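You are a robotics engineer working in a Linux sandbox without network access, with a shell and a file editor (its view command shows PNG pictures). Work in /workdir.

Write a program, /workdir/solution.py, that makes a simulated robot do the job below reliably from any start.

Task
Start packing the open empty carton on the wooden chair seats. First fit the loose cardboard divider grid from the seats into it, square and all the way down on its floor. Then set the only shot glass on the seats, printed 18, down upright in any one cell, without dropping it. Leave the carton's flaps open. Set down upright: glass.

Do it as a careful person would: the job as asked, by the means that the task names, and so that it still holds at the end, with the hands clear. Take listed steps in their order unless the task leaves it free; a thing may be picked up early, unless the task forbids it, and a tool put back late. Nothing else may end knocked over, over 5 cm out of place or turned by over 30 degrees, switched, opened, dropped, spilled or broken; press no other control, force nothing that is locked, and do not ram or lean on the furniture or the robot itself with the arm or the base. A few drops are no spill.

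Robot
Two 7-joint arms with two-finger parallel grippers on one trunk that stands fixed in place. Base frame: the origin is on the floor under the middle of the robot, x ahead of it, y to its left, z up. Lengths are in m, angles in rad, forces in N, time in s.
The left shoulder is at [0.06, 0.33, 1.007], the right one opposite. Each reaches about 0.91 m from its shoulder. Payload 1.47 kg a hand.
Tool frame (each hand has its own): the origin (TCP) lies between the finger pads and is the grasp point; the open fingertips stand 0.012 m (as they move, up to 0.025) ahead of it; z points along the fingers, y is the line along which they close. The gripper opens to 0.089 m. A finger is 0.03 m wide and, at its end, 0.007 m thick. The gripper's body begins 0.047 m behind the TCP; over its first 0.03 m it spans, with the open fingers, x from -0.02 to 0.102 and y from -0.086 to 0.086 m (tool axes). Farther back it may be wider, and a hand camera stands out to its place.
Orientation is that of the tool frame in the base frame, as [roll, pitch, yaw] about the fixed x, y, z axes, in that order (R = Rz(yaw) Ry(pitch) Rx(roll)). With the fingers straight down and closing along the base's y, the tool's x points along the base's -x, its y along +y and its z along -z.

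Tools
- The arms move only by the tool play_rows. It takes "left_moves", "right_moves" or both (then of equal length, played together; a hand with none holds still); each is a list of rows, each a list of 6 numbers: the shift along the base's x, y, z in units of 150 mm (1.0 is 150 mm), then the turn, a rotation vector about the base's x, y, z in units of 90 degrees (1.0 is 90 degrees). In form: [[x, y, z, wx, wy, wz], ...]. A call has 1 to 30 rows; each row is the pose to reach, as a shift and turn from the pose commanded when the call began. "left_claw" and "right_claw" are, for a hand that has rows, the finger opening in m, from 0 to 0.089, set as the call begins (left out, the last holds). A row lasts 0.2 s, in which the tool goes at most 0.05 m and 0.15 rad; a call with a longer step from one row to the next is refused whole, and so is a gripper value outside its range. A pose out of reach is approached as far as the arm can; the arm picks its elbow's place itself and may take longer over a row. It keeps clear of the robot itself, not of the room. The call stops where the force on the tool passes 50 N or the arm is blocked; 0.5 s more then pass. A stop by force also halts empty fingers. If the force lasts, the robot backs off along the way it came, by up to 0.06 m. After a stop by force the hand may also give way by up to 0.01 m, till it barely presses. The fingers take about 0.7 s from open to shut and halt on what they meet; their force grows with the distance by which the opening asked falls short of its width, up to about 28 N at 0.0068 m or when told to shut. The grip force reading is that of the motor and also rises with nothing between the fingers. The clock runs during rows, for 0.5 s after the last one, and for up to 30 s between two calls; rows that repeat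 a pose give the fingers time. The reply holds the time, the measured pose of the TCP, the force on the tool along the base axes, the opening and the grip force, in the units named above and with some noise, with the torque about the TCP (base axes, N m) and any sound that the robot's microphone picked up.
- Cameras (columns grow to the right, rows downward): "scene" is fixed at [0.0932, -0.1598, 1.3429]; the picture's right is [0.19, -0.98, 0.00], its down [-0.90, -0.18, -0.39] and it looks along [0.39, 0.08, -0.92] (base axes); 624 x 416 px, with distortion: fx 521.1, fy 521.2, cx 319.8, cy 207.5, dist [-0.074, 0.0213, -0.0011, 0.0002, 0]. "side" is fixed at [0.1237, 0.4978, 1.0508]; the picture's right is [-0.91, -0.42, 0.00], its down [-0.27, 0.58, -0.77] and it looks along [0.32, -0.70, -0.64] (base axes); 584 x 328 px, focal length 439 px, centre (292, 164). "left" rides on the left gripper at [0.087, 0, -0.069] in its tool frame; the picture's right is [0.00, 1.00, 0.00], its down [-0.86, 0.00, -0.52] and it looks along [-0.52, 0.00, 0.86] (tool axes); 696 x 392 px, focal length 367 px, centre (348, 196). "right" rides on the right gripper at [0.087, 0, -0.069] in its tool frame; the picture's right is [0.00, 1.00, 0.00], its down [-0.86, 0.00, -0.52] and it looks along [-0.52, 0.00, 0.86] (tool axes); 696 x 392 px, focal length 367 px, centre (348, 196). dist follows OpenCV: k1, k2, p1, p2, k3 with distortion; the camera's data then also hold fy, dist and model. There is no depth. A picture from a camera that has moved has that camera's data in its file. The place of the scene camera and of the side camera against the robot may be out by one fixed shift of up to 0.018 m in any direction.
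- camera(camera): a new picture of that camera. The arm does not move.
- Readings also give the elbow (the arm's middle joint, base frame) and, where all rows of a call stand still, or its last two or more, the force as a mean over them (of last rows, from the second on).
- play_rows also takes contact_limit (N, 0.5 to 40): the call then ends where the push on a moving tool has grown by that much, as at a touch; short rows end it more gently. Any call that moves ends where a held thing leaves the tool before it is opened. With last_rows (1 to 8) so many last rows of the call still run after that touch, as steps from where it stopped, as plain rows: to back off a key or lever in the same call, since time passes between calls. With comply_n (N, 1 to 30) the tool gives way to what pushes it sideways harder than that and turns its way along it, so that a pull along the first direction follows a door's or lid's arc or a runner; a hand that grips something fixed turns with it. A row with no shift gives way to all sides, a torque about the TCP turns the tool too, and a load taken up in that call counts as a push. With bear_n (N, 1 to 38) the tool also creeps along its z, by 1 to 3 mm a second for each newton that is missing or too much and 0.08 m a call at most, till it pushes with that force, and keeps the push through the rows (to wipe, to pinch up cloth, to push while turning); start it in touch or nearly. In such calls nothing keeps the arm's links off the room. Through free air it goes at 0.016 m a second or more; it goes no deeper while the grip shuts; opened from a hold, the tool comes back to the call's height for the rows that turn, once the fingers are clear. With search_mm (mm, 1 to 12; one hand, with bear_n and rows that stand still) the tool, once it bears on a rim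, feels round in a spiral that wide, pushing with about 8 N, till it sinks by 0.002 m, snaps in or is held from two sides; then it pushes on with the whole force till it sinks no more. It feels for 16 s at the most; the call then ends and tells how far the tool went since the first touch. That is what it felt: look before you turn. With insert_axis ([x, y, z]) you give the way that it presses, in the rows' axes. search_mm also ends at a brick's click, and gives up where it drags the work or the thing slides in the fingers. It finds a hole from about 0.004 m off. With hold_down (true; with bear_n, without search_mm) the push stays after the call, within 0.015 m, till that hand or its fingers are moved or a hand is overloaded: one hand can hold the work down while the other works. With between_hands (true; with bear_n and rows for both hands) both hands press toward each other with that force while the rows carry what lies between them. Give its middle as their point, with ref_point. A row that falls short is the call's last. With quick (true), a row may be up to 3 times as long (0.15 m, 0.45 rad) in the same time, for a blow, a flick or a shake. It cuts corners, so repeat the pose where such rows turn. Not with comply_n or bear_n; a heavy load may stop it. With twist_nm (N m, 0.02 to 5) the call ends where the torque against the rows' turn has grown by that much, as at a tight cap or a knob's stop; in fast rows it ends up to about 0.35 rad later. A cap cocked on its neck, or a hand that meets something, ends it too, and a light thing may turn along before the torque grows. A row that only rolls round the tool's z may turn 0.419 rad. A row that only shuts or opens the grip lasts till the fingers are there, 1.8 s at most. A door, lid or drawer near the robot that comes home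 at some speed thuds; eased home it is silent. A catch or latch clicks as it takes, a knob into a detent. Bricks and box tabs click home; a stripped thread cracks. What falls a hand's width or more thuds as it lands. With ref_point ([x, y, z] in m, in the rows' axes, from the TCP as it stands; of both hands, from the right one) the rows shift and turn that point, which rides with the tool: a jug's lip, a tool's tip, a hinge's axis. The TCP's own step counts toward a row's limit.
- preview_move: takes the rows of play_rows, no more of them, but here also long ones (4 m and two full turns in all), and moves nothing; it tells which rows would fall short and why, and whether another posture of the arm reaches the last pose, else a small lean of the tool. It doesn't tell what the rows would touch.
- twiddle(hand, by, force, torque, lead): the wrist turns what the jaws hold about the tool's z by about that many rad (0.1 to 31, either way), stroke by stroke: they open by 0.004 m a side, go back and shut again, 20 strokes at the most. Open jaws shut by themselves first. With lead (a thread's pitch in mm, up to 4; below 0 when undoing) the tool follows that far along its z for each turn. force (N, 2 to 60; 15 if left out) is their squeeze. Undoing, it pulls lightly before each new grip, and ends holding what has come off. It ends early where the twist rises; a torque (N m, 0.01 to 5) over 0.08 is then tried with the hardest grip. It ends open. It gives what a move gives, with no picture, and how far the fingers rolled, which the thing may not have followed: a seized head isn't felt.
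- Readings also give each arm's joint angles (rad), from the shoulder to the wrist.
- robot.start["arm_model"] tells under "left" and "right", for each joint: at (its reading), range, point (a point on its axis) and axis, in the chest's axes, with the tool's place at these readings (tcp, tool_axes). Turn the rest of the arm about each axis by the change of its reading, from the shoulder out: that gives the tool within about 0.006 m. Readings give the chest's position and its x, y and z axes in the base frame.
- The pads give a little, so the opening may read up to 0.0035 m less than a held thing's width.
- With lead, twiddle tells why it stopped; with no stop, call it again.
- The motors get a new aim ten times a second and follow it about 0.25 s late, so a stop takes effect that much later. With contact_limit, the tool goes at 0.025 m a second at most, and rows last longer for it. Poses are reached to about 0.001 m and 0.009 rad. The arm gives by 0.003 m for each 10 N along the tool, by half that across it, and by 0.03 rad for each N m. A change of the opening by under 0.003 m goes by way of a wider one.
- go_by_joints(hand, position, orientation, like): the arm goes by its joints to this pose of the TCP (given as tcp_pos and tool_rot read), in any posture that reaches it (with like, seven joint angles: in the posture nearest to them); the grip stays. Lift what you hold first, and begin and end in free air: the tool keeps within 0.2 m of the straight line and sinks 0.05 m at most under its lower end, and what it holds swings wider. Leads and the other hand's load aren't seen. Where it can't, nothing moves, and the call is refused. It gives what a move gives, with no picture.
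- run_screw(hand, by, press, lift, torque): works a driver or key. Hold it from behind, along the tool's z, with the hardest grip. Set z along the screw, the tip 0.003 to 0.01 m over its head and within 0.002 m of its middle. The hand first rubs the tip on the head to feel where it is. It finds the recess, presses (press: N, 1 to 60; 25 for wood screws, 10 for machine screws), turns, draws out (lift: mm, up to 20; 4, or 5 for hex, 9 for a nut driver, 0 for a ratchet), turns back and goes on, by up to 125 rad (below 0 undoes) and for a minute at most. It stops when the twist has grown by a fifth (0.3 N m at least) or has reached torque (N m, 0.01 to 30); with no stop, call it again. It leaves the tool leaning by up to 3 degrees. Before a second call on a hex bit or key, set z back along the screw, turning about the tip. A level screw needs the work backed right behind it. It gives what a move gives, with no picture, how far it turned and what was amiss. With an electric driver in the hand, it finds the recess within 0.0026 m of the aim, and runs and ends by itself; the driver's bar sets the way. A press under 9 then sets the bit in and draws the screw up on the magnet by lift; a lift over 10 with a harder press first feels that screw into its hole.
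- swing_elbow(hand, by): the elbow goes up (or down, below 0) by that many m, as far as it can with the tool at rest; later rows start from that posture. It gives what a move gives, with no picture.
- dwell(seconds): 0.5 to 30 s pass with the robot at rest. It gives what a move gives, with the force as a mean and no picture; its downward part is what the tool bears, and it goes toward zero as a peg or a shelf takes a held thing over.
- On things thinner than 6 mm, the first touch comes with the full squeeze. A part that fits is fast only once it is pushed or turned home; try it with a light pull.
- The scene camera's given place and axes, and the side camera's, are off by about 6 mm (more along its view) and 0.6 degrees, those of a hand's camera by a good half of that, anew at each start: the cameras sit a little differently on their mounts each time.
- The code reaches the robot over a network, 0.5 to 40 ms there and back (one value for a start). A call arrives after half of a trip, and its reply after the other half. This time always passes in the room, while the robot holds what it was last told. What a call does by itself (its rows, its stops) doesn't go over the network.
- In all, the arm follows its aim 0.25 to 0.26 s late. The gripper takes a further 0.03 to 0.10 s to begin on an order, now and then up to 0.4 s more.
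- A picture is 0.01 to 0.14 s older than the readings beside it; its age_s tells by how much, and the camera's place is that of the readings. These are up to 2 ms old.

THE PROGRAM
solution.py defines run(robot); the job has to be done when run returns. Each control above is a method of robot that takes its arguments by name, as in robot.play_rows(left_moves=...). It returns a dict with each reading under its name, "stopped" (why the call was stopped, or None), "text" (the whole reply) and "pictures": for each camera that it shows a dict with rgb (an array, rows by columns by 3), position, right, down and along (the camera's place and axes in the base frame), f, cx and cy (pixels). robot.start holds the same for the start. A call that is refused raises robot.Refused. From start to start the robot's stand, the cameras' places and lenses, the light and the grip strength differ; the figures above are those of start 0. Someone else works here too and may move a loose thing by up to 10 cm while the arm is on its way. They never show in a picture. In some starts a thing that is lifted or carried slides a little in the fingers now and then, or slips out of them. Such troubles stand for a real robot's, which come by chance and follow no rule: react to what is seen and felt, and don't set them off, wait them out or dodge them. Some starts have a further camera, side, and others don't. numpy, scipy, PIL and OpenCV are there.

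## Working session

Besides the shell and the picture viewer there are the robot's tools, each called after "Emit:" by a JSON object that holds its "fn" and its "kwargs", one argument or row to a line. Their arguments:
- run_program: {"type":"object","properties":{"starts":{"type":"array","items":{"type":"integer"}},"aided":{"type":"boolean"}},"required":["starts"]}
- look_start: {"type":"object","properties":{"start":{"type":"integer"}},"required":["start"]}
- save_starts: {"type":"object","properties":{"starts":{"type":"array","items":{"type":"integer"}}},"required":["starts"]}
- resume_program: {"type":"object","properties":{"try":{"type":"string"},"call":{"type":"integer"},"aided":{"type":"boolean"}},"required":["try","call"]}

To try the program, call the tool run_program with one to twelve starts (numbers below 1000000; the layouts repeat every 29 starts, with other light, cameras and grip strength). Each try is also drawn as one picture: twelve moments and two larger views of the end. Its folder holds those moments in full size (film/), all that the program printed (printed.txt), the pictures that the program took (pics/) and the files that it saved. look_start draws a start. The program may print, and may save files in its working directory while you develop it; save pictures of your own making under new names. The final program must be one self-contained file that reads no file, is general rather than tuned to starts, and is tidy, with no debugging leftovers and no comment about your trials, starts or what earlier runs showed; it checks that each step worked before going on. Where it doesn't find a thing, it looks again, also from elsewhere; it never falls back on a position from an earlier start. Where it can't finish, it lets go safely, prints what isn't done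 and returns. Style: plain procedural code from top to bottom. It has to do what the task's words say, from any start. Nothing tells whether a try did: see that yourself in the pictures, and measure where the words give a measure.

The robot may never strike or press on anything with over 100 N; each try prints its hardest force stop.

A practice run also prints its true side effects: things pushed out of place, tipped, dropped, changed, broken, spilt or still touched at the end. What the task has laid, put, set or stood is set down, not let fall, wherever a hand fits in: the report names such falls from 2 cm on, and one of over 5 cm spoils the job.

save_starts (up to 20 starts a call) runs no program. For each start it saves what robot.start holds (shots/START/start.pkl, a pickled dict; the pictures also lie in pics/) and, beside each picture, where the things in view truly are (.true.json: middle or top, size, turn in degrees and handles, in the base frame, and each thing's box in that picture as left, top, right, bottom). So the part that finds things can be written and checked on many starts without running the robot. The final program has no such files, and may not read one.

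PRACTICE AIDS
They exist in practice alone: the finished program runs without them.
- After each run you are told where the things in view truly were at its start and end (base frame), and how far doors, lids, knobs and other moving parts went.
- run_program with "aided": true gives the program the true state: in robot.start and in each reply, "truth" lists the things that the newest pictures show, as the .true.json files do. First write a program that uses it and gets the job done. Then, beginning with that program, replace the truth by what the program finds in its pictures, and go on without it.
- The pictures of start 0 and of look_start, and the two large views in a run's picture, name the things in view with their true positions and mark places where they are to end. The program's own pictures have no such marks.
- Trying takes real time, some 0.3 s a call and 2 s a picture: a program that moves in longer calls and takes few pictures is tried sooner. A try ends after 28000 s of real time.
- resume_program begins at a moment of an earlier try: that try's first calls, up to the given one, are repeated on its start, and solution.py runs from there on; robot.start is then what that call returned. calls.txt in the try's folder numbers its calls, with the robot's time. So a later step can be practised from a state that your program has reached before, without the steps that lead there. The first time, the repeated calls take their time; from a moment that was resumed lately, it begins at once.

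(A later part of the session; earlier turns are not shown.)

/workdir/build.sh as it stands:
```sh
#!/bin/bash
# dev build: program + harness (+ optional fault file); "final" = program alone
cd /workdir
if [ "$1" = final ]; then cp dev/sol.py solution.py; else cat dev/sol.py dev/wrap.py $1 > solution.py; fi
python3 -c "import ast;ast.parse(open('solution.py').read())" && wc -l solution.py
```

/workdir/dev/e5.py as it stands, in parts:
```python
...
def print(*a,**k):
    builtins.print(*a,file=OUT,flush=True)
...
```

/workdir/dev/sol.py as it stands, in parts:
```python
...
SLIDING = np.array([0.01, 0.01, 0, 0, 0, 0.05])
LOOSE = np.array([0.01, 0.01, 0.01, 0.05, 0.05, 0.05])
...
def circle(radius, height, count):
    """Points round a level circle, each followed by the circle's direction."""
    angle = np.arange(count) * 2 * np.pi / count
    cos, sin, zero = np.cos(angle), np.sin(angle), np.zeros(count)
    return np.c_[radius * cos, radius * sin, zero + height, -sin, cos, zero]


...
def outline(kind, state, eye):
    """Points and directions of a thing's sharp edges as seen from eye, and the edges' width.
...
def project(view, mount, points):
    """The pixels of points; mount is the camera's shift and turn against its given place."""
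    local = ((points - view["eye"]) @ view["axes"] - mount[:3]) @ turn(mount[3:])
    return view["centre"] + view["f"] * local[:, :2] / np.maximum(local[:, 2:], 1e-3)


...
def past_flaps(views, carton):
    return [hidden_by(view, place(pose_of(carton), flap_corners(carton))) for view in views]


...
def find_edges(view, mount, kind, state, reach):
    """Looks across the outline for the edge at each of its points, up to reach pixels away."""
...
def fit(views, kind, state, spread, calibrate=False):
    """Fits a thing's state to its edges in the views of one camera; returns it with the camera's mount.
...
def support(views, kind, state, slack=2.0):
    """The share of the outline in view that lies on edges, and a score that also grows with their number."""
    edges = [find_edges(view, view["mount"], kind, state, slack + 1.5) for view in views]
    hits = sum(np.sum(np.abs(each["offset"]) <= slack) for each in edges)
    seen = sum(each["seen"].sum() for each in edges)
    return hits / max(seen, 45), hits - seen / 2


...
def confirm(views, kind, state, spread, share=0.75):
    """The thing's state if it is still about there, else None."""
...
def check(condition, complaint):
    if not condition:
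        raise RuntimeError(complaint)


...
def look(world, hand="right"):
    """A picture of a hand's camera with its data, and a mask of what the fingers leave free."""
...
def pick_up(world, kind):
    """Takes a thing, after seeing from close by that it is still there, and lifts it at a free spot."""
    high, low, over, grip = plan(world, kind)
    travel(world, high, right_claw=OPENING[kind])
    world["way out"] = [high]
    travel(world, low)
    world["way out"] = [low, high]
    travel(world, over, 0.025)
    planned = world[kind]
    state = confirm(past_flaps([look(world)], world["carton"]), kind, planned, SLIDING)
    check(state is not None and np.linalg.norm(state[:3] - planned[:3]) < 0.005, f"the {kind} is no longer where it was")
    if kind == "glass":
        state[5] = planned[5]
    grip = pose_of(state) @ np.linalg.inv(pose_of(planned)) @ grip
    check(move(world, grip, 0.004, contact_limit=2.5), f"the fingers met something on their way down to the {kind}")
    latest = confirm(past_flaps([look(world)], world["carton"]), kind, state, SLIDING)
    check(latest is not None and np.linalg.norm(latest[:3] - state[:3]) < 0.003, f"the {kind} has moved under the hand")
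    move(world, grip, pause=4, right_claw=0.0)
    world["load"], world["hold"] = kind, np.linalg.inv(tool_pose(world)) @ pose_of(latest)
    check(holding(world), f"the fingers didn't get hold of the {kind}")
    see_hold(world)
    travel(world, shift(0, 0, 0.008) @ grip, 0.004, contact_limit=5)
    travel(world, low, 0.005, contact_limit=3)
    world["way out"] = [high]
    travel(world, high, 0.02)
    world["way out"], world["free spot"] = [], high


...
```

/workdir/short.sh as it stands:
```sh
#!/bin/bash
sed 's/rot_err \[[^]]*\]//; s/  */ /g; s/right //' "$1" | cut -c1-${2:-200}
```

```bash
cd /workdir && ./short.sh runs/009_start3/trace.txt 170 | sed -n 1,110p; cat dev/showlog.py
```

```text
t=2.8 {'left_claw': 0.089} at [377.1, -268.8, 705.7] F [1.1, 0.3, 0.6] M [0.01, 0.03, 0.03] w 0.0887 q [-0.52, 0.3, 0.55, 2.71, -0.76, 0.23, -2.4] 
 TRUTH divider ([0.45, -0.19, 0.41], -180.0, 0)
 TRUTH glass ([0.37, -0.37, 0.413], -180.0, 0)
 TRUTH ring light ([0.578, -0.358, 0.556], 180.0, 0)
t=3.9 {} at [340.1, -268.9, 706.2] F [-0.3, 0.7, 0.7] M [-0.02, 0.01, 0.01] w 0.0887 q [-0.52, 0.23, 0.53, 2.83, -0.8, 0.16, -2.35] 
t=5.0 {} at [338.5, -219.6, 699.9] F [0.2, -0.2, -0.7] M [0.06, 0.0, 0.02] w 0.0887 q [-0.32, 0.29, 0.5, 2.77, -0.87, 0.18, -2.13] 
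 TRUTH carton ([0.45, 0.07, 0.416], -180.0, 0)
t=6.4 joints at [340.5, -219.9, 700.2] F [0.3, -0.2, 0.5] M [-0.01, 0.0, -0.01] w 0.0887 q [0.21, 0.23, 0.11, 2.82, -0.19, 0.1, -2.63] 
t=7.3 {'right_claw': 0.089} at [339.4, -220.4, 700.3] F [0.2, 0.7, -0.7] M [0.0, -0.02, -0.02] w 0.0887 q [0.24, 0.22, 0.08, 2.83, -0.22, 0.09, -2.61] 
 pic 0 calibrate
t=8.9 {'right_claw': 0.089} at [340.3, -88.2, 720.8] F [0.1, -0.1, -0.2] M [0.03, -0.01, 0.01] w 0.0887 q [0.49, 0.27, 0.18, 2.6, -0.2, 0.29, -2.28] 
 pic 1 calibrate
t=10.7 {'right_claw': 0.089} at [339.1, 49.1, 676.9] F [-0.1, 0.1, -0.4] M [0.02, 0.0, -0.01] w 0.0887 q [0.77, 0.6, 0.14, 2.2, -0.24, 0.35, -2.03] 
 pic 2 calibrate
t=23.9 {'right_claw': 0.089} at [418.4, 97.9, 624.6] F [0.0, -1.1, 1.2] M [-0.03, 0.01, -0.02] w 0.0887 q [0.63, 0.92, 0.2, 1.79, 0.1, 0.44, -1.68] 
 pic 3 calibrate
t=27.2 {'right_claw': 0.089} at [468.3, 88.1, 601.8] F [-0.3, -0.3, -0.4] M [-0.01, -0.01, 0.0] w 0.0887 q [1.07, 1.03, -0.26, 1.7, 0.57, 0.39, -0.37] 
 pic 4 calibrate
t=29.3 {'right_claw': 0.089} at [449.1, 68.0, 624.1] F [-0.2, -0.8, 0.6] M [-0.02, 0.01, -0.01] w 0.0887 q [0.63, 0.88, 0.16, 1.93, 0.38, 0.19, -1.22] 
 pic 5 calibrate
>> calibrate cpu 13.4 ([450.2, 70.4, 382.3, 0.0, 0.0, -1.1], [-1.1, 1.5, 1.9, 0.7, 8.3, 4.6])
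t=32.2 {'right_claw': 0.089} at [449.8, 60.4, 601.8] F [-0.3, 0.5, -0.7] M [-0.01, 0.0, 0.01] w 0.0887 q [0.82, 0.94, -0.03, 1.84, 0.31, 0.3, -1.07] 
 pic 6 survey
t=35.7 {'right_claw': 0.089} at [339.2, 50.3, 679.5] F [0.2, -0.3, 0.8] M [-0.03, 0.04, 0.03] w 0.0887 q [0.77, 0.6, 0.14, 2.2, -0.22, 0.36, -2.04] 
 pic 7 survey
t=37.4 {'right_claw': 0.089} at [338.7, -90.9, 720.3] F [-0.4, 0.1, 1.4] M [-0.04, 0.05, -0.03] w 0.0887 q [0.46, 0.27, 0.21, 2.61, -0.2, 0.28, -2.29] 
 pic 8 survey
t=39.0 {'right_claw': 0.089} at [340.9, -219.8, 700.8] F [0.8, 0.3, 0.5] M [0.0, 0.0, -0.03] w 0.0887 q [0.24, 0.22, 0.08, 2.82, -0.22, 0.09, -2.6] 
 pic 9 survey
 confirm carton True [449.9, 70.6, 382.3, 0.0, 0.0, -1.2] [0.99, 310.5]
t=46.9 {} at [340.1, -220.4, 699.9] F [1.1, 0.6, 0.0] M [-0.01, -0.01, 0.01] w 0.0887 q [0.22, 0.23, 0.1, 2.82, -0.21, 0.1, -2.62] 
t=47.6 joints at [340.1, -220.4, 699.9] F [0.2, -0.2, -0.7] M [-0.02, 0.0, 0.01] w 0.0887 q [0.22, 0.23, 0.1, 2.82, -0.21, 0.1, -2.62] 
 pic 10 left survey
>> survey cpu 7.4 {'carton': [449.9, 70.6, 382.3, 0.0, 0.0, -1.2], 'lamp': [579.6, -415.3, 382.3, 0.0, 0.0, -139.6], 'divider': [450.3, -190.3, 380.1, -6.3, 2.1, -0.5], '
>> plan cpu 1.1 [[450.4, -256.9, 575.0, -3139.5, 6.3, 1570.3], [450.4, -244.9, 442.5, -3139.5, 6.3, 1570.3]]
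t=52.4 {'right_claw': 0.025} at [450.1, -256.9, 575.9] F [0.2, 0.1, 0.0] M [0.0, 0.01, 0.02] w 0.0248 q [0.26, 0.83, -0.01, 2.32, 0.34, -0.0, -1.66] 
t=53.8 {} at [450.5, -258.1, 484.0] F [-0.1, 0.4, 0.3] M [-0.02, 0.01, -0.02] w 0.0248 q [0.2, 1.15, 0.04, 2.12, 0.3, -0.13, -1.64] 
 TRUTH divider ([0.473, -0.232, 0.41], 178.0, 0)
t=54.7 {} at [450.3, -244.2, 483.4] F [0.0, 0.2, -1.5] M [0.01, 0.0, -0.02] w 0.0248 q [0.24, 1.15, 0.03, 2.11, 0.31, -0.12, -1.62] 
 TRUTH divider ([0.481, -0.245, 0.41], 178.0, 0)
 pic 11 pick_up
 confirm divider False [450.6, -190.4, 380.1, -6.3, 2.1, -37.5] [0.42, -8.0]
t=55.9 {} at [450.4, -244.3, 483.5] F [-0.3, -1.4, 0.8] M [-0.01, -0.01, -0.03] w 0.0248 q [0.24, 1.15, 0.03, 2.11, 0.31, -0.12, -1.62] 
t=56.8 {} at [450.0, -255.8, 483.6] F [0.3, 0.5, 0.2] M [-0.02, 0.0, -0.03] w 0.0248 q [0.22, 1.15, 0.03, 2.11, 0.3, -0.11, -1.63] 
t=58.3 {} at [449.9, -257.3, 572.4] F [0.2, -0.1, -0.3] M [0.01, 0.0, -0.03] w 0.0248 q [0.26, 0.84, 0.01, 2.31, 0.41, -0.02, -1.72] 
>> clear_hand cpu 0.0 
t=61.2 {'right_claw': 0.089} at [450.3, 60.6, 602.1] F [0.7, 0.9, 0.6] M [0.03, -0.01, -0.01] w 0.0882 q [0.89, 0.95, -0.09, 1.83, 0.44, 0.32, -1.15] 
 pic 12 survey
t=64.7 {'right_claw': 0.089} at [340.9, 50.2, 682.0] F [-0.5, -0.3, 0.7] M [-0.05, -0.01, 0.0] w 0.0882 q [0.84, 0.58, 0.09, 2.2, -0.14, 0.36, -2.1] 
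 pic 13 survey
t=66.4 {'right_claw': 0.089} at [339.2, -90.0, 717.8] F [-0.2, -0.7, -0.5] M [0.01, 0.02, -0.01] w 0.0882 q [0.59, 0.27, 0.1, 2.61, -0.11, 0.26, -2.35] 
 pic 14 survey
t=68.0 {'right_claw': 0.089} at [339.2, -220.4, 702.4] F [-0.3, -0.6, 0.0] M [0.0, -0.03, 0.02] w 0.0882 q [0.27, 0.22, 0.06, 2.83, -0.15, 0.1, -2.66] 
 pic 15 survey
 confirm carton True [450.0, 70.6, 382.3, 0.0, 0.0, -2.0] [0.99, 307.0]
 confirm lamp True [579.9, -415.3, 382.3, 0.0, 0.0, -139.6] [0.88, 59.5]
 confirm divider False [454.3, -189.8, 380.3, -10.1, 1.6, -36.5] [0.36, -65.5]
 confirm glass True [370.5, -369.5, 381.0, 2.7, -4.7, 0.0] [0.95, 54.0]
t=74.0 {} at [341.5, -220.1, 699.9] F [-0.1, 0.0, -0.4] M [-0.01, 0.01, -0.02] w 0.0882 q [0.31, 0.23, 0.04, 2.82, -0.07, 0.1, -2.73] 
t=74.8 joints at [340.6, -219.8, 700.5] F [-1.5, 0.6, 0.1] M [0.0, 0.01, -0.01] w 0.0882 q [0.23, 0.23, 0.09, 2.82, -0.26, 0.1, -2.57] 
 pic 16 left survey
>> survey cpu 5.4 {'carton': [450.0, 70.6, 382.3, 0.0, 0.0, -2.0], 'lamp': [579.9, -415.3, 382.3, 0.0, 0.0, -139.6], 'divider': [481.2, -245.2, 380.6, 0.4, 1.0, -34.1], '
>> plan cpu 1.5 [[451.2, -245.2, 574.6, -3140.6, -0.4, 1536.7], [481.2, -245.2, 442.6, -3140.6, -0.4, 1536.7]]
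t=80.1 {'right_claw': 0.025} at [450.4, -244.7, 575.2] F [-0.2, -0.5, 0.7] M [-0.01, -0.01, -0.02] w 0.0248 q [0.28, 0.83, 0.01, 2.31, 0.4, -0.01, -1.66] 
t=81.4 {} at [454.1, -243.7, 483.9] F [-1.0, -0.6, 0.2] M [0.04, -0.01, 0.0] w 0.0248 q [0.24, 1.15, 0.04, 2.09, 0.36, -0.11, -1.64] 
t=82.5 {} at [480.5, -246.8, 482.5] F [-0.1, -0.6, 0.1] M [0.03, -0.02, 0.0] w 0.0248 q [0.24, 1.17, 0.01, 2.0, 0.34, -0.03, -1.63] 
 pic 17 pick_up
 confirm divider True [480.6, -246.0, 380.6, 0.4, 1.0, -36.0] [0.82, 44.5]
t=85.5 {'contact_limit': 2.5} at [478.1, -246.6, 442.6] F [-0.2, 0.5, 1.4] M [-0.01, -0.02, 0.0] w 0.0248 q [0.23, 1.3, 0.02, 1.9, 0.32, -0.06, -1.62] 
 pic 18 pick_up
 confirm divider False [480.6, -246.1, 380.6, 0.4, 1.0, -35.5] [0.74, 27.5]
t=87.4 {} at [478.9, -246.4, 483.1] F [0.1, 0.8, 1.1] M [-0.02, 0.01, 0.0] w 0.0248 q [0.25, 1.16, 0.01, 2.01, 0.32, -0.03, -1.61] 
t=88.5 {} at [451.4, -245.8, 483.4] F [0.1, -0.5, -0.1] M [0.02, 0.01, -0.01] w 0.0248 q [0.22, 1.15, 0.04, 2.1, 0.32, -0.12, -1.61] 
t=90.1 {} at [449.8, -244.8, 575.2] F [0.0, -0.2, 0.0] M [0.0, 0.0, -0.02] w 0.0248 q [0.29, 0.83, -0.0, 2.31, 0.4, -0.01, -1.64] 
>> clear_hand cpu 0.0 
t=92.7 {'right_claw': 0.089} at [450.0, 59.5, 602.3] F [0.3, 0.1, -1.1] M [0.0, 0.0, 0.01] w 0.0889 q [0.89, 0.95, -0.09, 1.83, 0.46, 0.33, -1.17] 
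 pic 19 survey
t=96.2 {'right_claw': 0.089} at [340.9, 50.8, 679.8] F [-0.9, 0.4, -0.3] M [0.05, -0.05, 0.01] w 0.0889 q [0.84, 0.59, 0.09, 2.2, -0.12, 0.36, -2.12] 
 pic 20 survey
t=98.0 {'right_claw': 0.089} at [338.4, -91.2, 719.7] F [0.0, 0.3, -0.8] M [-0.03, -0.03, 0.0] w 0.0889 q [0.59, 0.26, 0.1, 2.62, -0.09, 0.26, -2.37] 
 pic 21 survey
t=99.5 {'right_claw': 0.089} at [340.2, -217.5, 699.9] F [0.1, 0.4, -0.5] M [-0.02, -0.03, 0.0] w 0.0889 q [0.32, 0.23, 0.03, 2.82, -0.15, 0.09, -2.65] 
 pic 22 survey
 confirm carton True [449.8, 70.5, 382.3, 0.0, 0.0, -1.0] [0.99, 308.0]
 confirm lamp True [579.9, -415.3, 382.3, 0.0, 0.0, -139.6] [0.9, 60.5]
 confirm divider True [480.9, -245.3, 380.7, -0.6, 2.6, -34.9] [1.0, 238.5]
 confirm glass True [370.9, -370.2, 380.3, -1.2, -7.5, -0.0] [0.96, 55.0]
t=102.5 {} at [341.7, -221.0, 699.6] F [-0.7, -0.2, -0.5] M [-0.01, 0.02, 0.0] w 0.0889 q [0.26, 0.23, 0.07, 2.82, -0.13, 0.09, -2.69] 
t=103.4 joints at [340.0, -220.5, 699.9] F [0.8, 0.0, 0.9] M [0.02, -0.03, -0.02] w 0.0889 q [0.22, 0.23, 0.1, 2.82, -0.2, 0.09, -2.63] 
 pic 23 left survey
>> survey cpu 2.3 {'carton': [449.8, 70.5, 382.3, 0.0, 0.0, -1.0], 'lamp': [579.9, -415.3, 382.3, 0.0, 0.0, -139.6], 'divider': [480.9, -245.3, 380.7, -0.6, 2.6, -34.9], 
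>> plan cpu 1.2 [[451.0, -245.3, 574.7, -3139.0, 0.6, 1535.9], [481.0, -245.3, 442.7, -3139.0, 0.6, 1535.9]]
t=108.3 {'right_claw': 0.025} at [450.8, -244.1, 574.1] F [0.1, -0.1, -0.2] M [0.0, -0.02, -0.04] w 0.025 q [0.29, 0.84, -0.0, 2.3, 0.38, 0.0, -1.62] 
t=109.6 {} at [451.4, -246.3, 483.7] F [0.6, -0.7, -0.5] M [-0.02, 0.02, -0.01] w 0.025 q [0.23, 1.15, 0.04, 2.1, 0.33, -0.11, -1.61] 
t=110.7 {} at [481.6, -245.3, 484.7] F [-0.7, 0.1, 0.2] M [-0.01, 0.0, -0.01] w 0.025 q [0.23, 1.16, 0.02, 2.01, 0.31, -0.03, -1.61] 
 pic 24 pick_up
 confirm divider True [480.7, -245.7, 380.7, -0.6, 2.6, -36.9] [0.82, 46.0]
t=113.8 {'contact_limit': 2.5} at [479.8, -245.4, 441.8] F [0.5, -0.1, 0.1] M [0.01, 0.0, 0.0] w 0.025 q [0.24, 1.3, 0.01, 1.89, 0.3, -0.05, -1.59] 
 pic 25 pick_up
 confirm divider False [480.6, -246.4, 380.7, -0.6, 2.6, -37.0] [0.71, 23.5]
t=115.7 {} at [479.3, -245.8, 483.4] F [-0.5, 0.0, -0.6] M [0.01, 0.04, 0.03] w 0.025 q [0.26, 1.16, 0.01, 2.0, 0.41, -0.02, -1.68] 
t=116.8 {} at [452.3, -245.5, 485.2] F [-0.7, -1.1, 0.3] M [0.01, 0.0, -0.02] w 0.025 q [0.25, 1.14, 0.04, 2.1, 0.41, -0.11, -1.68] 
t=118.4 {} at [450.0, -246.6, 573.0] F [0.5, 0.2, 0.4] M [0.03, 0.0, -0.03] w 0.025 q [0.28, 0.84, 0.0, 2.31, 0.4, -0.0, -1.65] 
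>> clear_hand cpu 0.0 
t=121.0 {'right_claw': 0.089} at [449.9, 62.3, 603.0] F [0.7, 0.5, -0.5] M [0.0, -0.01, 0.02] w 0.0887 q [0.87, 0.94, -0.08, 1.83, 0.43, 0.31, -1.15] 
 pic 26 survey
t=124.5 {'right_claw': 0.089} at [341.7, 49.3, 679.1] F [0.2, -0.1, 0.0] M [0.01, 0.04, -0.02] w 0.0887 q [0.84, 0.59, 0.08, 2.2, -0.13, 0.35, -2.12] 
 pic 27 survey
t=126.3 {'right_claw': 0.089} at [338.8, -88.8, 720.1] F [0.8, -0.1, 0.5] M [0.01, -0.02, -0.02] w 0.0887 q [0.62, 0.26, 0.08, 2.61, -0.09, 0.27, -2.36] 
 pic 28 survey
import sys; sys.path+=['/workdir','/workdir/dev']
from util import *; from mont import mont
L=pickle.load(open(sys.argv[1]+'/log.pkl','rb')); tags=sys.argv[4:]
S=[r for i,r in enumerate(L) if r['tag'] in tags or str(i) in tags]
mont([np.ascontiguousarray(r['pic']['rgb'][:,:,::-1]) for r in S],'/workdir/v/a.png',int(sys.argv[2]),int(sys.argv[3]),[r['tag'] for r in S])
```

```bash
cd /workdir && cat mont.py && cat > dev/ov.py <<'E'
import sys; sys.path+=['/workdir','/workdir/dev']
import pickle, numpy as np, cv2, importlib
import sol
from sol import *
from mont import mont
class R:
    def __init__(s,rec): s.rec=rec
    def camera(s,camera): return {'pictures':{camera:s.rec['pic']}}
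def world_of(rec):
    w=dict(rec['world']); w['robot']=R(rec); w['reading']=rec['state']; return w
def view_of(rec): return look(world_of(rec),rec['cam'])
def draw(view,kind,state,k=2,reach=3.5,slack=2.0,img=None):
    im=cv2.resize(view['image'][:,:,::-1].astype(np.uint8),None,fx=k,fy=k,interpolation=cv2.INTER_CUBIC) if img is None else img
    if img is None:
        m=cv2.resize(view['free'],None,fx=k,fy=k,interpolation=cv2.INTER_NEAREST)<250
        im[m]=(im[m]*0.75+np.array([60,0,0])).clip(0,255).astype(np.uint8)
    e=find_edges(view,view['mount'],kind,state,reach)
    px=project(view,view['mount'],outline(kind,state,view['eye'])[0])
    hit=np.zeros(len(px),bool); hit[np.flatnonzero(e['found'])[np.abs(e['offset'])<=slack]]=True
    for p,s,h in zip(px,e['seen'],hit):
        if abs(p).max()<3000: cv2.circle(im,tuple(((p+0.5)*k-0.5).round().astype(int)),3,(0,200,0) if h else (0,0,255) if s else (255,0,0),-1)
    return im
def load(run): return pickle.load(open(f'/workdir/runs/{run}/log.pkl','rb'))
E
cat > dev/a1.py <<'E'
from ov import *
L=load('009_start3'); ims=[]
for i in (17,18):
    r=L[i]; w=world_of(r); v=past_flaps([view_of(r)],w['carton'])
    s=fit(v,'divider',w['divider'],SLIDING)[0]
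    print(s,support(v,'divider',s)); ims.append(draw(v[0],'divider',s))
cv2.imwrite('/workdir/v/a.png',np.vstack(ims))
E
cd dev && python3 a1.py
```

```text
import sys,cv2,numpy as np
def mont(files,out,cols=3,w=624,labels=None):
    ims=[]
    for i,f in enumerate(files):
        im=cv2.imread(f) if isinstance(f,str) else f
        h=int(im.shape[0]*w/im.shape[1]); im=cv2.resize(im,(w,h),interpolation=cv2.INTER_AREA if w<im.shape[1] else cv2.INTER_CUBIC)
        lab=labels[i] if labels else (f[-32:] if isinstance(f,str) else str(i))
        cv2.putText(im,lab,(4,14),0,0.45,(0,255,255),1)
        ims.append(im)
    H=max(i.shape[0] for i in ims)
    ims=[np.pad(i,((0,H-i.shape[0]),(0,0),(0,0))) for i in ims]
    while len(ims)%cols: ims.append(np.zeros_like(ims[0]))
    cv2.imwrite(out,np.vstack([np.hstack(ims[i:i+cols]) for i in range(0,len(ims),cols)]))
if __name__=='__main__':
    mont(sys.argv[4:],sys.argv[1],int(sys.argv[2]),int(sys.argv[3]))
[ 4.80638994e-01 -2.46008115e-01  3.80605151e-01  4.03939105e-04
  1.03985229e-03 -3.60314850e-02] (np.float64(0.8156028368794326), np.float64(44.5))
[ 4.80636412e-01 -2.46077841e-01  3.80605151e-01  4.03939105e-04
  1.03985229e-03 -3.53844028e-02] (np.float64(0.7391304347826086), np.float64(27.5))
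```

View /workdir/v/a.png

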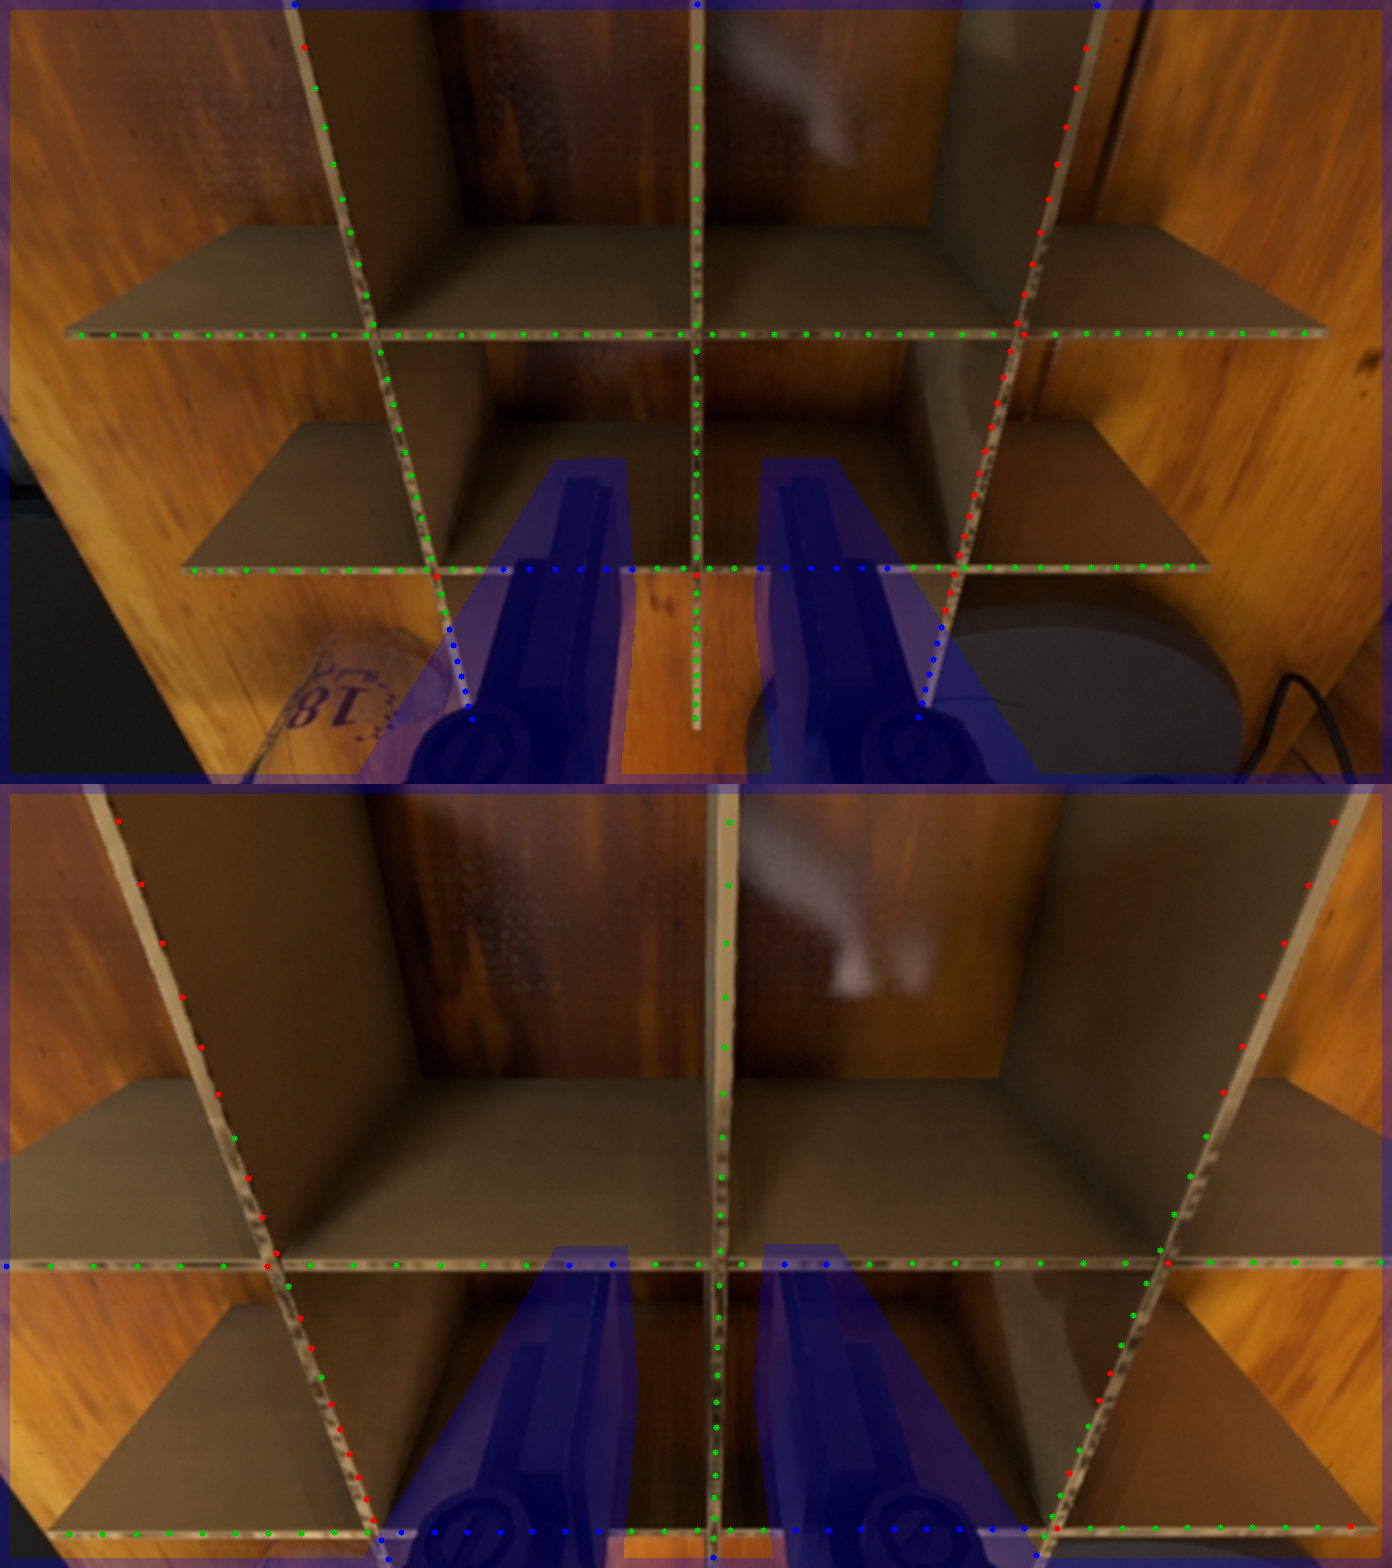

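```bash
cd /workdir/dev && cat > a1.py <<'E'
from ov import *
np.set_printoptions(precision=1,suppress=True,linewidth=200)
L=load('009_start3')
print([ (i,r['tag']) for i,r in enumerate(L) if r['tag']=='pick_up'])
for i,r in enumerate(L):
    if r['tag']!='pick_up' or i<12: continue
    w=world_of(r); v=past_flaps([view_of(r)],w['carton'])
    s=fit(v,'divider',w['divider'],LOOSE)[0]
    print(i,w['divider']*1e3,s*1e3,np.round(support(v,'divider',s),2).tolist(), confirm(v,'divider',w['divider'],LOOSE) is not None)
for i in (19,20,21,22):
    r=L[i]; w=world_of(r); v=past_flaps([view_of(r)],w['carton'])
    s=fit(v,'divider',w['divider'],LOOSE)[0]
    print(i,s*1e3,np.round(support(v,'divider',s),2).tolist())
E
python3 a1.py; grep -n "confirm divider" ../runs/009_start3/trace.txt | cut -c1-120 | tail -14
```

```text
[(11, 'pick_up'), (17, 'pick_up'), (18, 'pick_up'), (24, 'pick_up'), (25, 'pick_up'), (31, 'pick_up'), (32, 'pick_up'), (38, 'pick_up'), (44, 'pick_up'), (50, 'pick_up'), (56, 'pick_up')]
17 [ 481.2 -245.2  380.6    0.4    1.   -34.1] [ 481.  -245.   381.9    4.7   -3.2  -34.3] [0.99, 68.5] True
18 [ 481.2 -245.2  380.6    0.4    1.   -34.1] [ 480.8 -244.7  382.     3.5   -2.6  -34.1] [1.0, 57.5] True
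24 [ 480.9 -245.3  380.7   -0.6    2.6  -34.9] [ 481.1 -244.6  382.     5.3   -2.8  -34.6] [0.99, 70.5] True
25 [ 480.9 -245.3  380.7   -0.6    2.6  -34.9] [ 481.  -244.9  382.1    3.4   -3.3  -34. ] [0.98, 54.5] True
31 [ 481.6 -245.6  380.1   -0.5    1.2  -34.4] [ 481.1 -244.7  382.     4.1   -2.8  -34.6] [0.99, 70.0] True
32 [ 481.6 -245.6  380.1   -0.5    1.2  -34.4] [ 481.2 -244.6  381.8    2.9   -3.1  -34.2] [0.97, 53.0] True
38 [ 481.8 -245.6  379.9   -1.7    0.4  -34.4] [ 481.3 -244.5  381.7    4.2   -3.4  -34.2] [0.98, 69.0] True
44 [ 481.8 -245.4  380.     0.2    0.4  -34.1] [ 480.9 -244.9  381.7    4.    -2.6  -34.4] [0.99, 69.5] True
50 [ 481.9 -245.6  379.9   -0.8   -0.   -34. ] [ 481.5 -245.   381.7    3.4   -3.5  -34. ] [1.0, 71.0] True
56 [ 481.8 -245.7  379.7   -0.9   -0.3  -34.2] [ 481.1 -244.9  382.1    4.6   -3.7  -34.1] [0.99, 70.0] True
19 [ 481.4 -245.2  380.7    0.6    1.2  -34.5] [0.02, 0.5]
20 [ 480.9 -245.7  380.3   -0.2    2.9  -36.1] [1.0, 70.5]
21 [ 481.3 -245.5  380.2   -1.3   -0.1  -34.5] [1.0, 82.5]
22 [ 481.1 -245.3  380.9   -0.2    2.7  -34.6] [1.0, 85.0]
86:   confirm divider True [480.9, -245.3, 380.7, -0.6, 2.6, -34.9] [1.0, 238.5]
97:   confirm divider True [480.7, -245.7, 380.7, -0.6, 2.6, -36.9] [0.82, 46.0]
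100:   confirm divider False [480.6, -246.4, 380.7, -0.6, 2.6, -37.0] [0.71, 23.5]
115:   confirm divider True [481.6, -245.6, 380.1, -0.5, 1.2, -34.4] [1.0, 238.5]
126:   confirm divider True [480.7, -246.1, 380.1, -0.5, 1.2, -36.0] [0.77, 39.0]
129:   confirm divider False [480.8, -246.4, 380.1, -0.5, 1.2, -34.8] [0.68, 20.5]
144:   confirm divider True [481.8, -245.6, 379.9, -1.7, 0.4, -34.4] [1.0, 240.0]
155:   confirm divider False [481.0, -245.9, 379.9, -1.7, 0.4, -35.9] [0.74, 34.5]
170:   confirm divider True [481.8, -245.4, 380.0, 0.2, 0.4, -34.1] [1.0, 241.5]
181:   confirm divider False [480.7, -246.1, 380.0, 0.2, 0.4, -35.6] [0.74, 35.0]
196:   confirm divider True [481.9, -245.6, 379.9, -0.8, -0.0, -34.0] [1.0, 238.5]
207:   confirm divider False [481.1, -246.3, 379.9, -0.8, -0.0, -35.2] [0.74, 35.0]
222:   confirm divider True [481.8, -245.7, 379.7, -0.9, -0.3, -34.2] [1.0, 241.5]
233:   confirm divider False [480.8, -246.5, 379.7, -0.9, -0.3, -35.3] [0.71, 30.5]
```

```bash
cd /workdir && python3 - <<'E'
s=open('dev/sol.py').read()
s=s.replace('kind, planned, SLIDING)','kind, planned, LOOSE)').replace('kind, state, SLIDING)\n    check(latest','kind, state, LOOSE)\n    check(latest')
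open('dev/sol.py','w').write(s)
E
./build.sh
```

```text
891 solution.py
```

Emit:
{"fn": "run_program", "kwargs": {
  "starts": [3],
  "aided": true
}}

```text
start 3: the program ran to its end; ended at 156 s after 98 calls; force stops 0; side effects: none; picture: runs/010_start3/film.png
truly, at the start (base frame, m): divider middle [0.45, -0.19, 0.41], turned -180.0 degrees; carton A top [0.45, 0.07, 0.385], turned -180.0 degrees; glass middle [0.37, -0.37, 0.413], turned -180.0 degrees; ring light head middle [0.552, -0.385, 0.813], turned to 0.0 degrees (shut -55.0, open 8.0); carton a far dust flap middle [0.568, 0.07, 0.468], turned to 112.0 degrees (shut 0.0, open 125.0); carton a wide flap middle [0.45, -0.061, 0.469], turned to 160.4 degrees (shut 0.0, open 170.0); carton a narrow flap middle [0.45, 0.184, 0.463], turned to 160.0 degrees (shut 0.0, open 170.0); left wooden chair middle [0.578, 0.134, 0.495], turned 178.0 degrees; carton a near dust flap middle [0.332, 0.07, 0.468], turned to 112.0 degrees (shut 0.0, open 125.0); ring light middle [0.578, -0.358, 0.556], turned 180.0 degrees; carton middle [0.45, 0.07, 0.416], turned -180.0 degrees; right wooden chair middle [0.56, -0.289, 0.495], turned 178.0 degrees; ring light power button middle [0.534, -0.372, 0.406], slid to -0.0 (shut 0.0, open 0.002); smallest bag pack middle [0.633, 0.275, 0.438]; short bag pack middle [0.62, 0.27, 0.422], turned -94.0 degrees; small flat carton middle [0.442, -0.671, 0.71], turned 178.0 degrees
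truly, at the end (base frame, m): divider middle [0.455, 0.074, 0.413], turned -180.0 degrees; carton A top [0.455, 0.075, 0.385], turned 180.0 degrees; glass middle [0.428, 0.073, 0.416], turned -180.0 degrees; ring light head middle [0.552, -0.385, 0.813], turned to 0.0 degrees (shut -55.0, open 8.0); carton a wide flap middle [0.455, -0.056, 0.469], turned to 160.5 degrees (shut 0.0, open 170.0); glass middle [0.545, 0.6, 0.781], turned -85.0 degrees; carton a near dust flap middle [0.336, 0.075, 0.468], turned to 112.0 degrees (shut 0.0, open 125.0); ring light middle [0.578, -0.358, 0.556], turned 180.0 degrees; right wooden chair middle [0.56, -0.289, 0.495], turned 178.0 degrees; ring light power button middle [0.534, -0.372, 0.406], slid to -0.0 (shut 0.0, open 0.002); glass middle [0.615, 0.6, 0.781], turned -73.0 degrees; carton middle [0.455, 0.075, 0.416], turned 180.0 degrees; carton a narrow flap middle [0.455, 0.189, 0.463], turned to 160.0 degrees (shut 0.0, open 170.0); carton a far dust flap middle [0.573, 0.075, 0.468], turned to 112.0 degrees (shut 0.0, open 125.0)
truly, parts that move: ring light head turns from -55 (shut) to 8 (open) degrees: 0 at the start, 0 to 0 on the way, 0 at the end; carton a far dust flap turns from 0 (shut) to 125 (open) degrees: 112 at the start, 112 to 112 on the way, 112 at the end; carton a wide flap turns from 0 (shut) to 170 (open) degrees: 160.4 at the start, 160.4 to 160.5 on the way, 160.5 at the end; carton a narrow flap turns from 0 (shut) to 170 (open) degrees: 160 at the start, 160 to 160 on the way, 160 at the end; carton a near dust flap turns from 0 (shut) to 125 (open) degrees: 112 at the start, 112 to 112 on the way, 112 at the end; ring light power button slides from 0 (shut) to 2 (open) mm: -0 at the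 start, -0 to -0 on the way, -0 at the end; second cabinet door turns from 0 (shut) to 92 (open) degrees: 89.8 at the start, 89.8 to 89.8 on the way, 89.8 at the end; bottom cabinet door turns from 0 (shut) to 92 (open) degrees: -0 at the start, -0 to -0 on the way, -0 at the end
Done: the divider is on the carton's floor and the glass stands in a cell.
```

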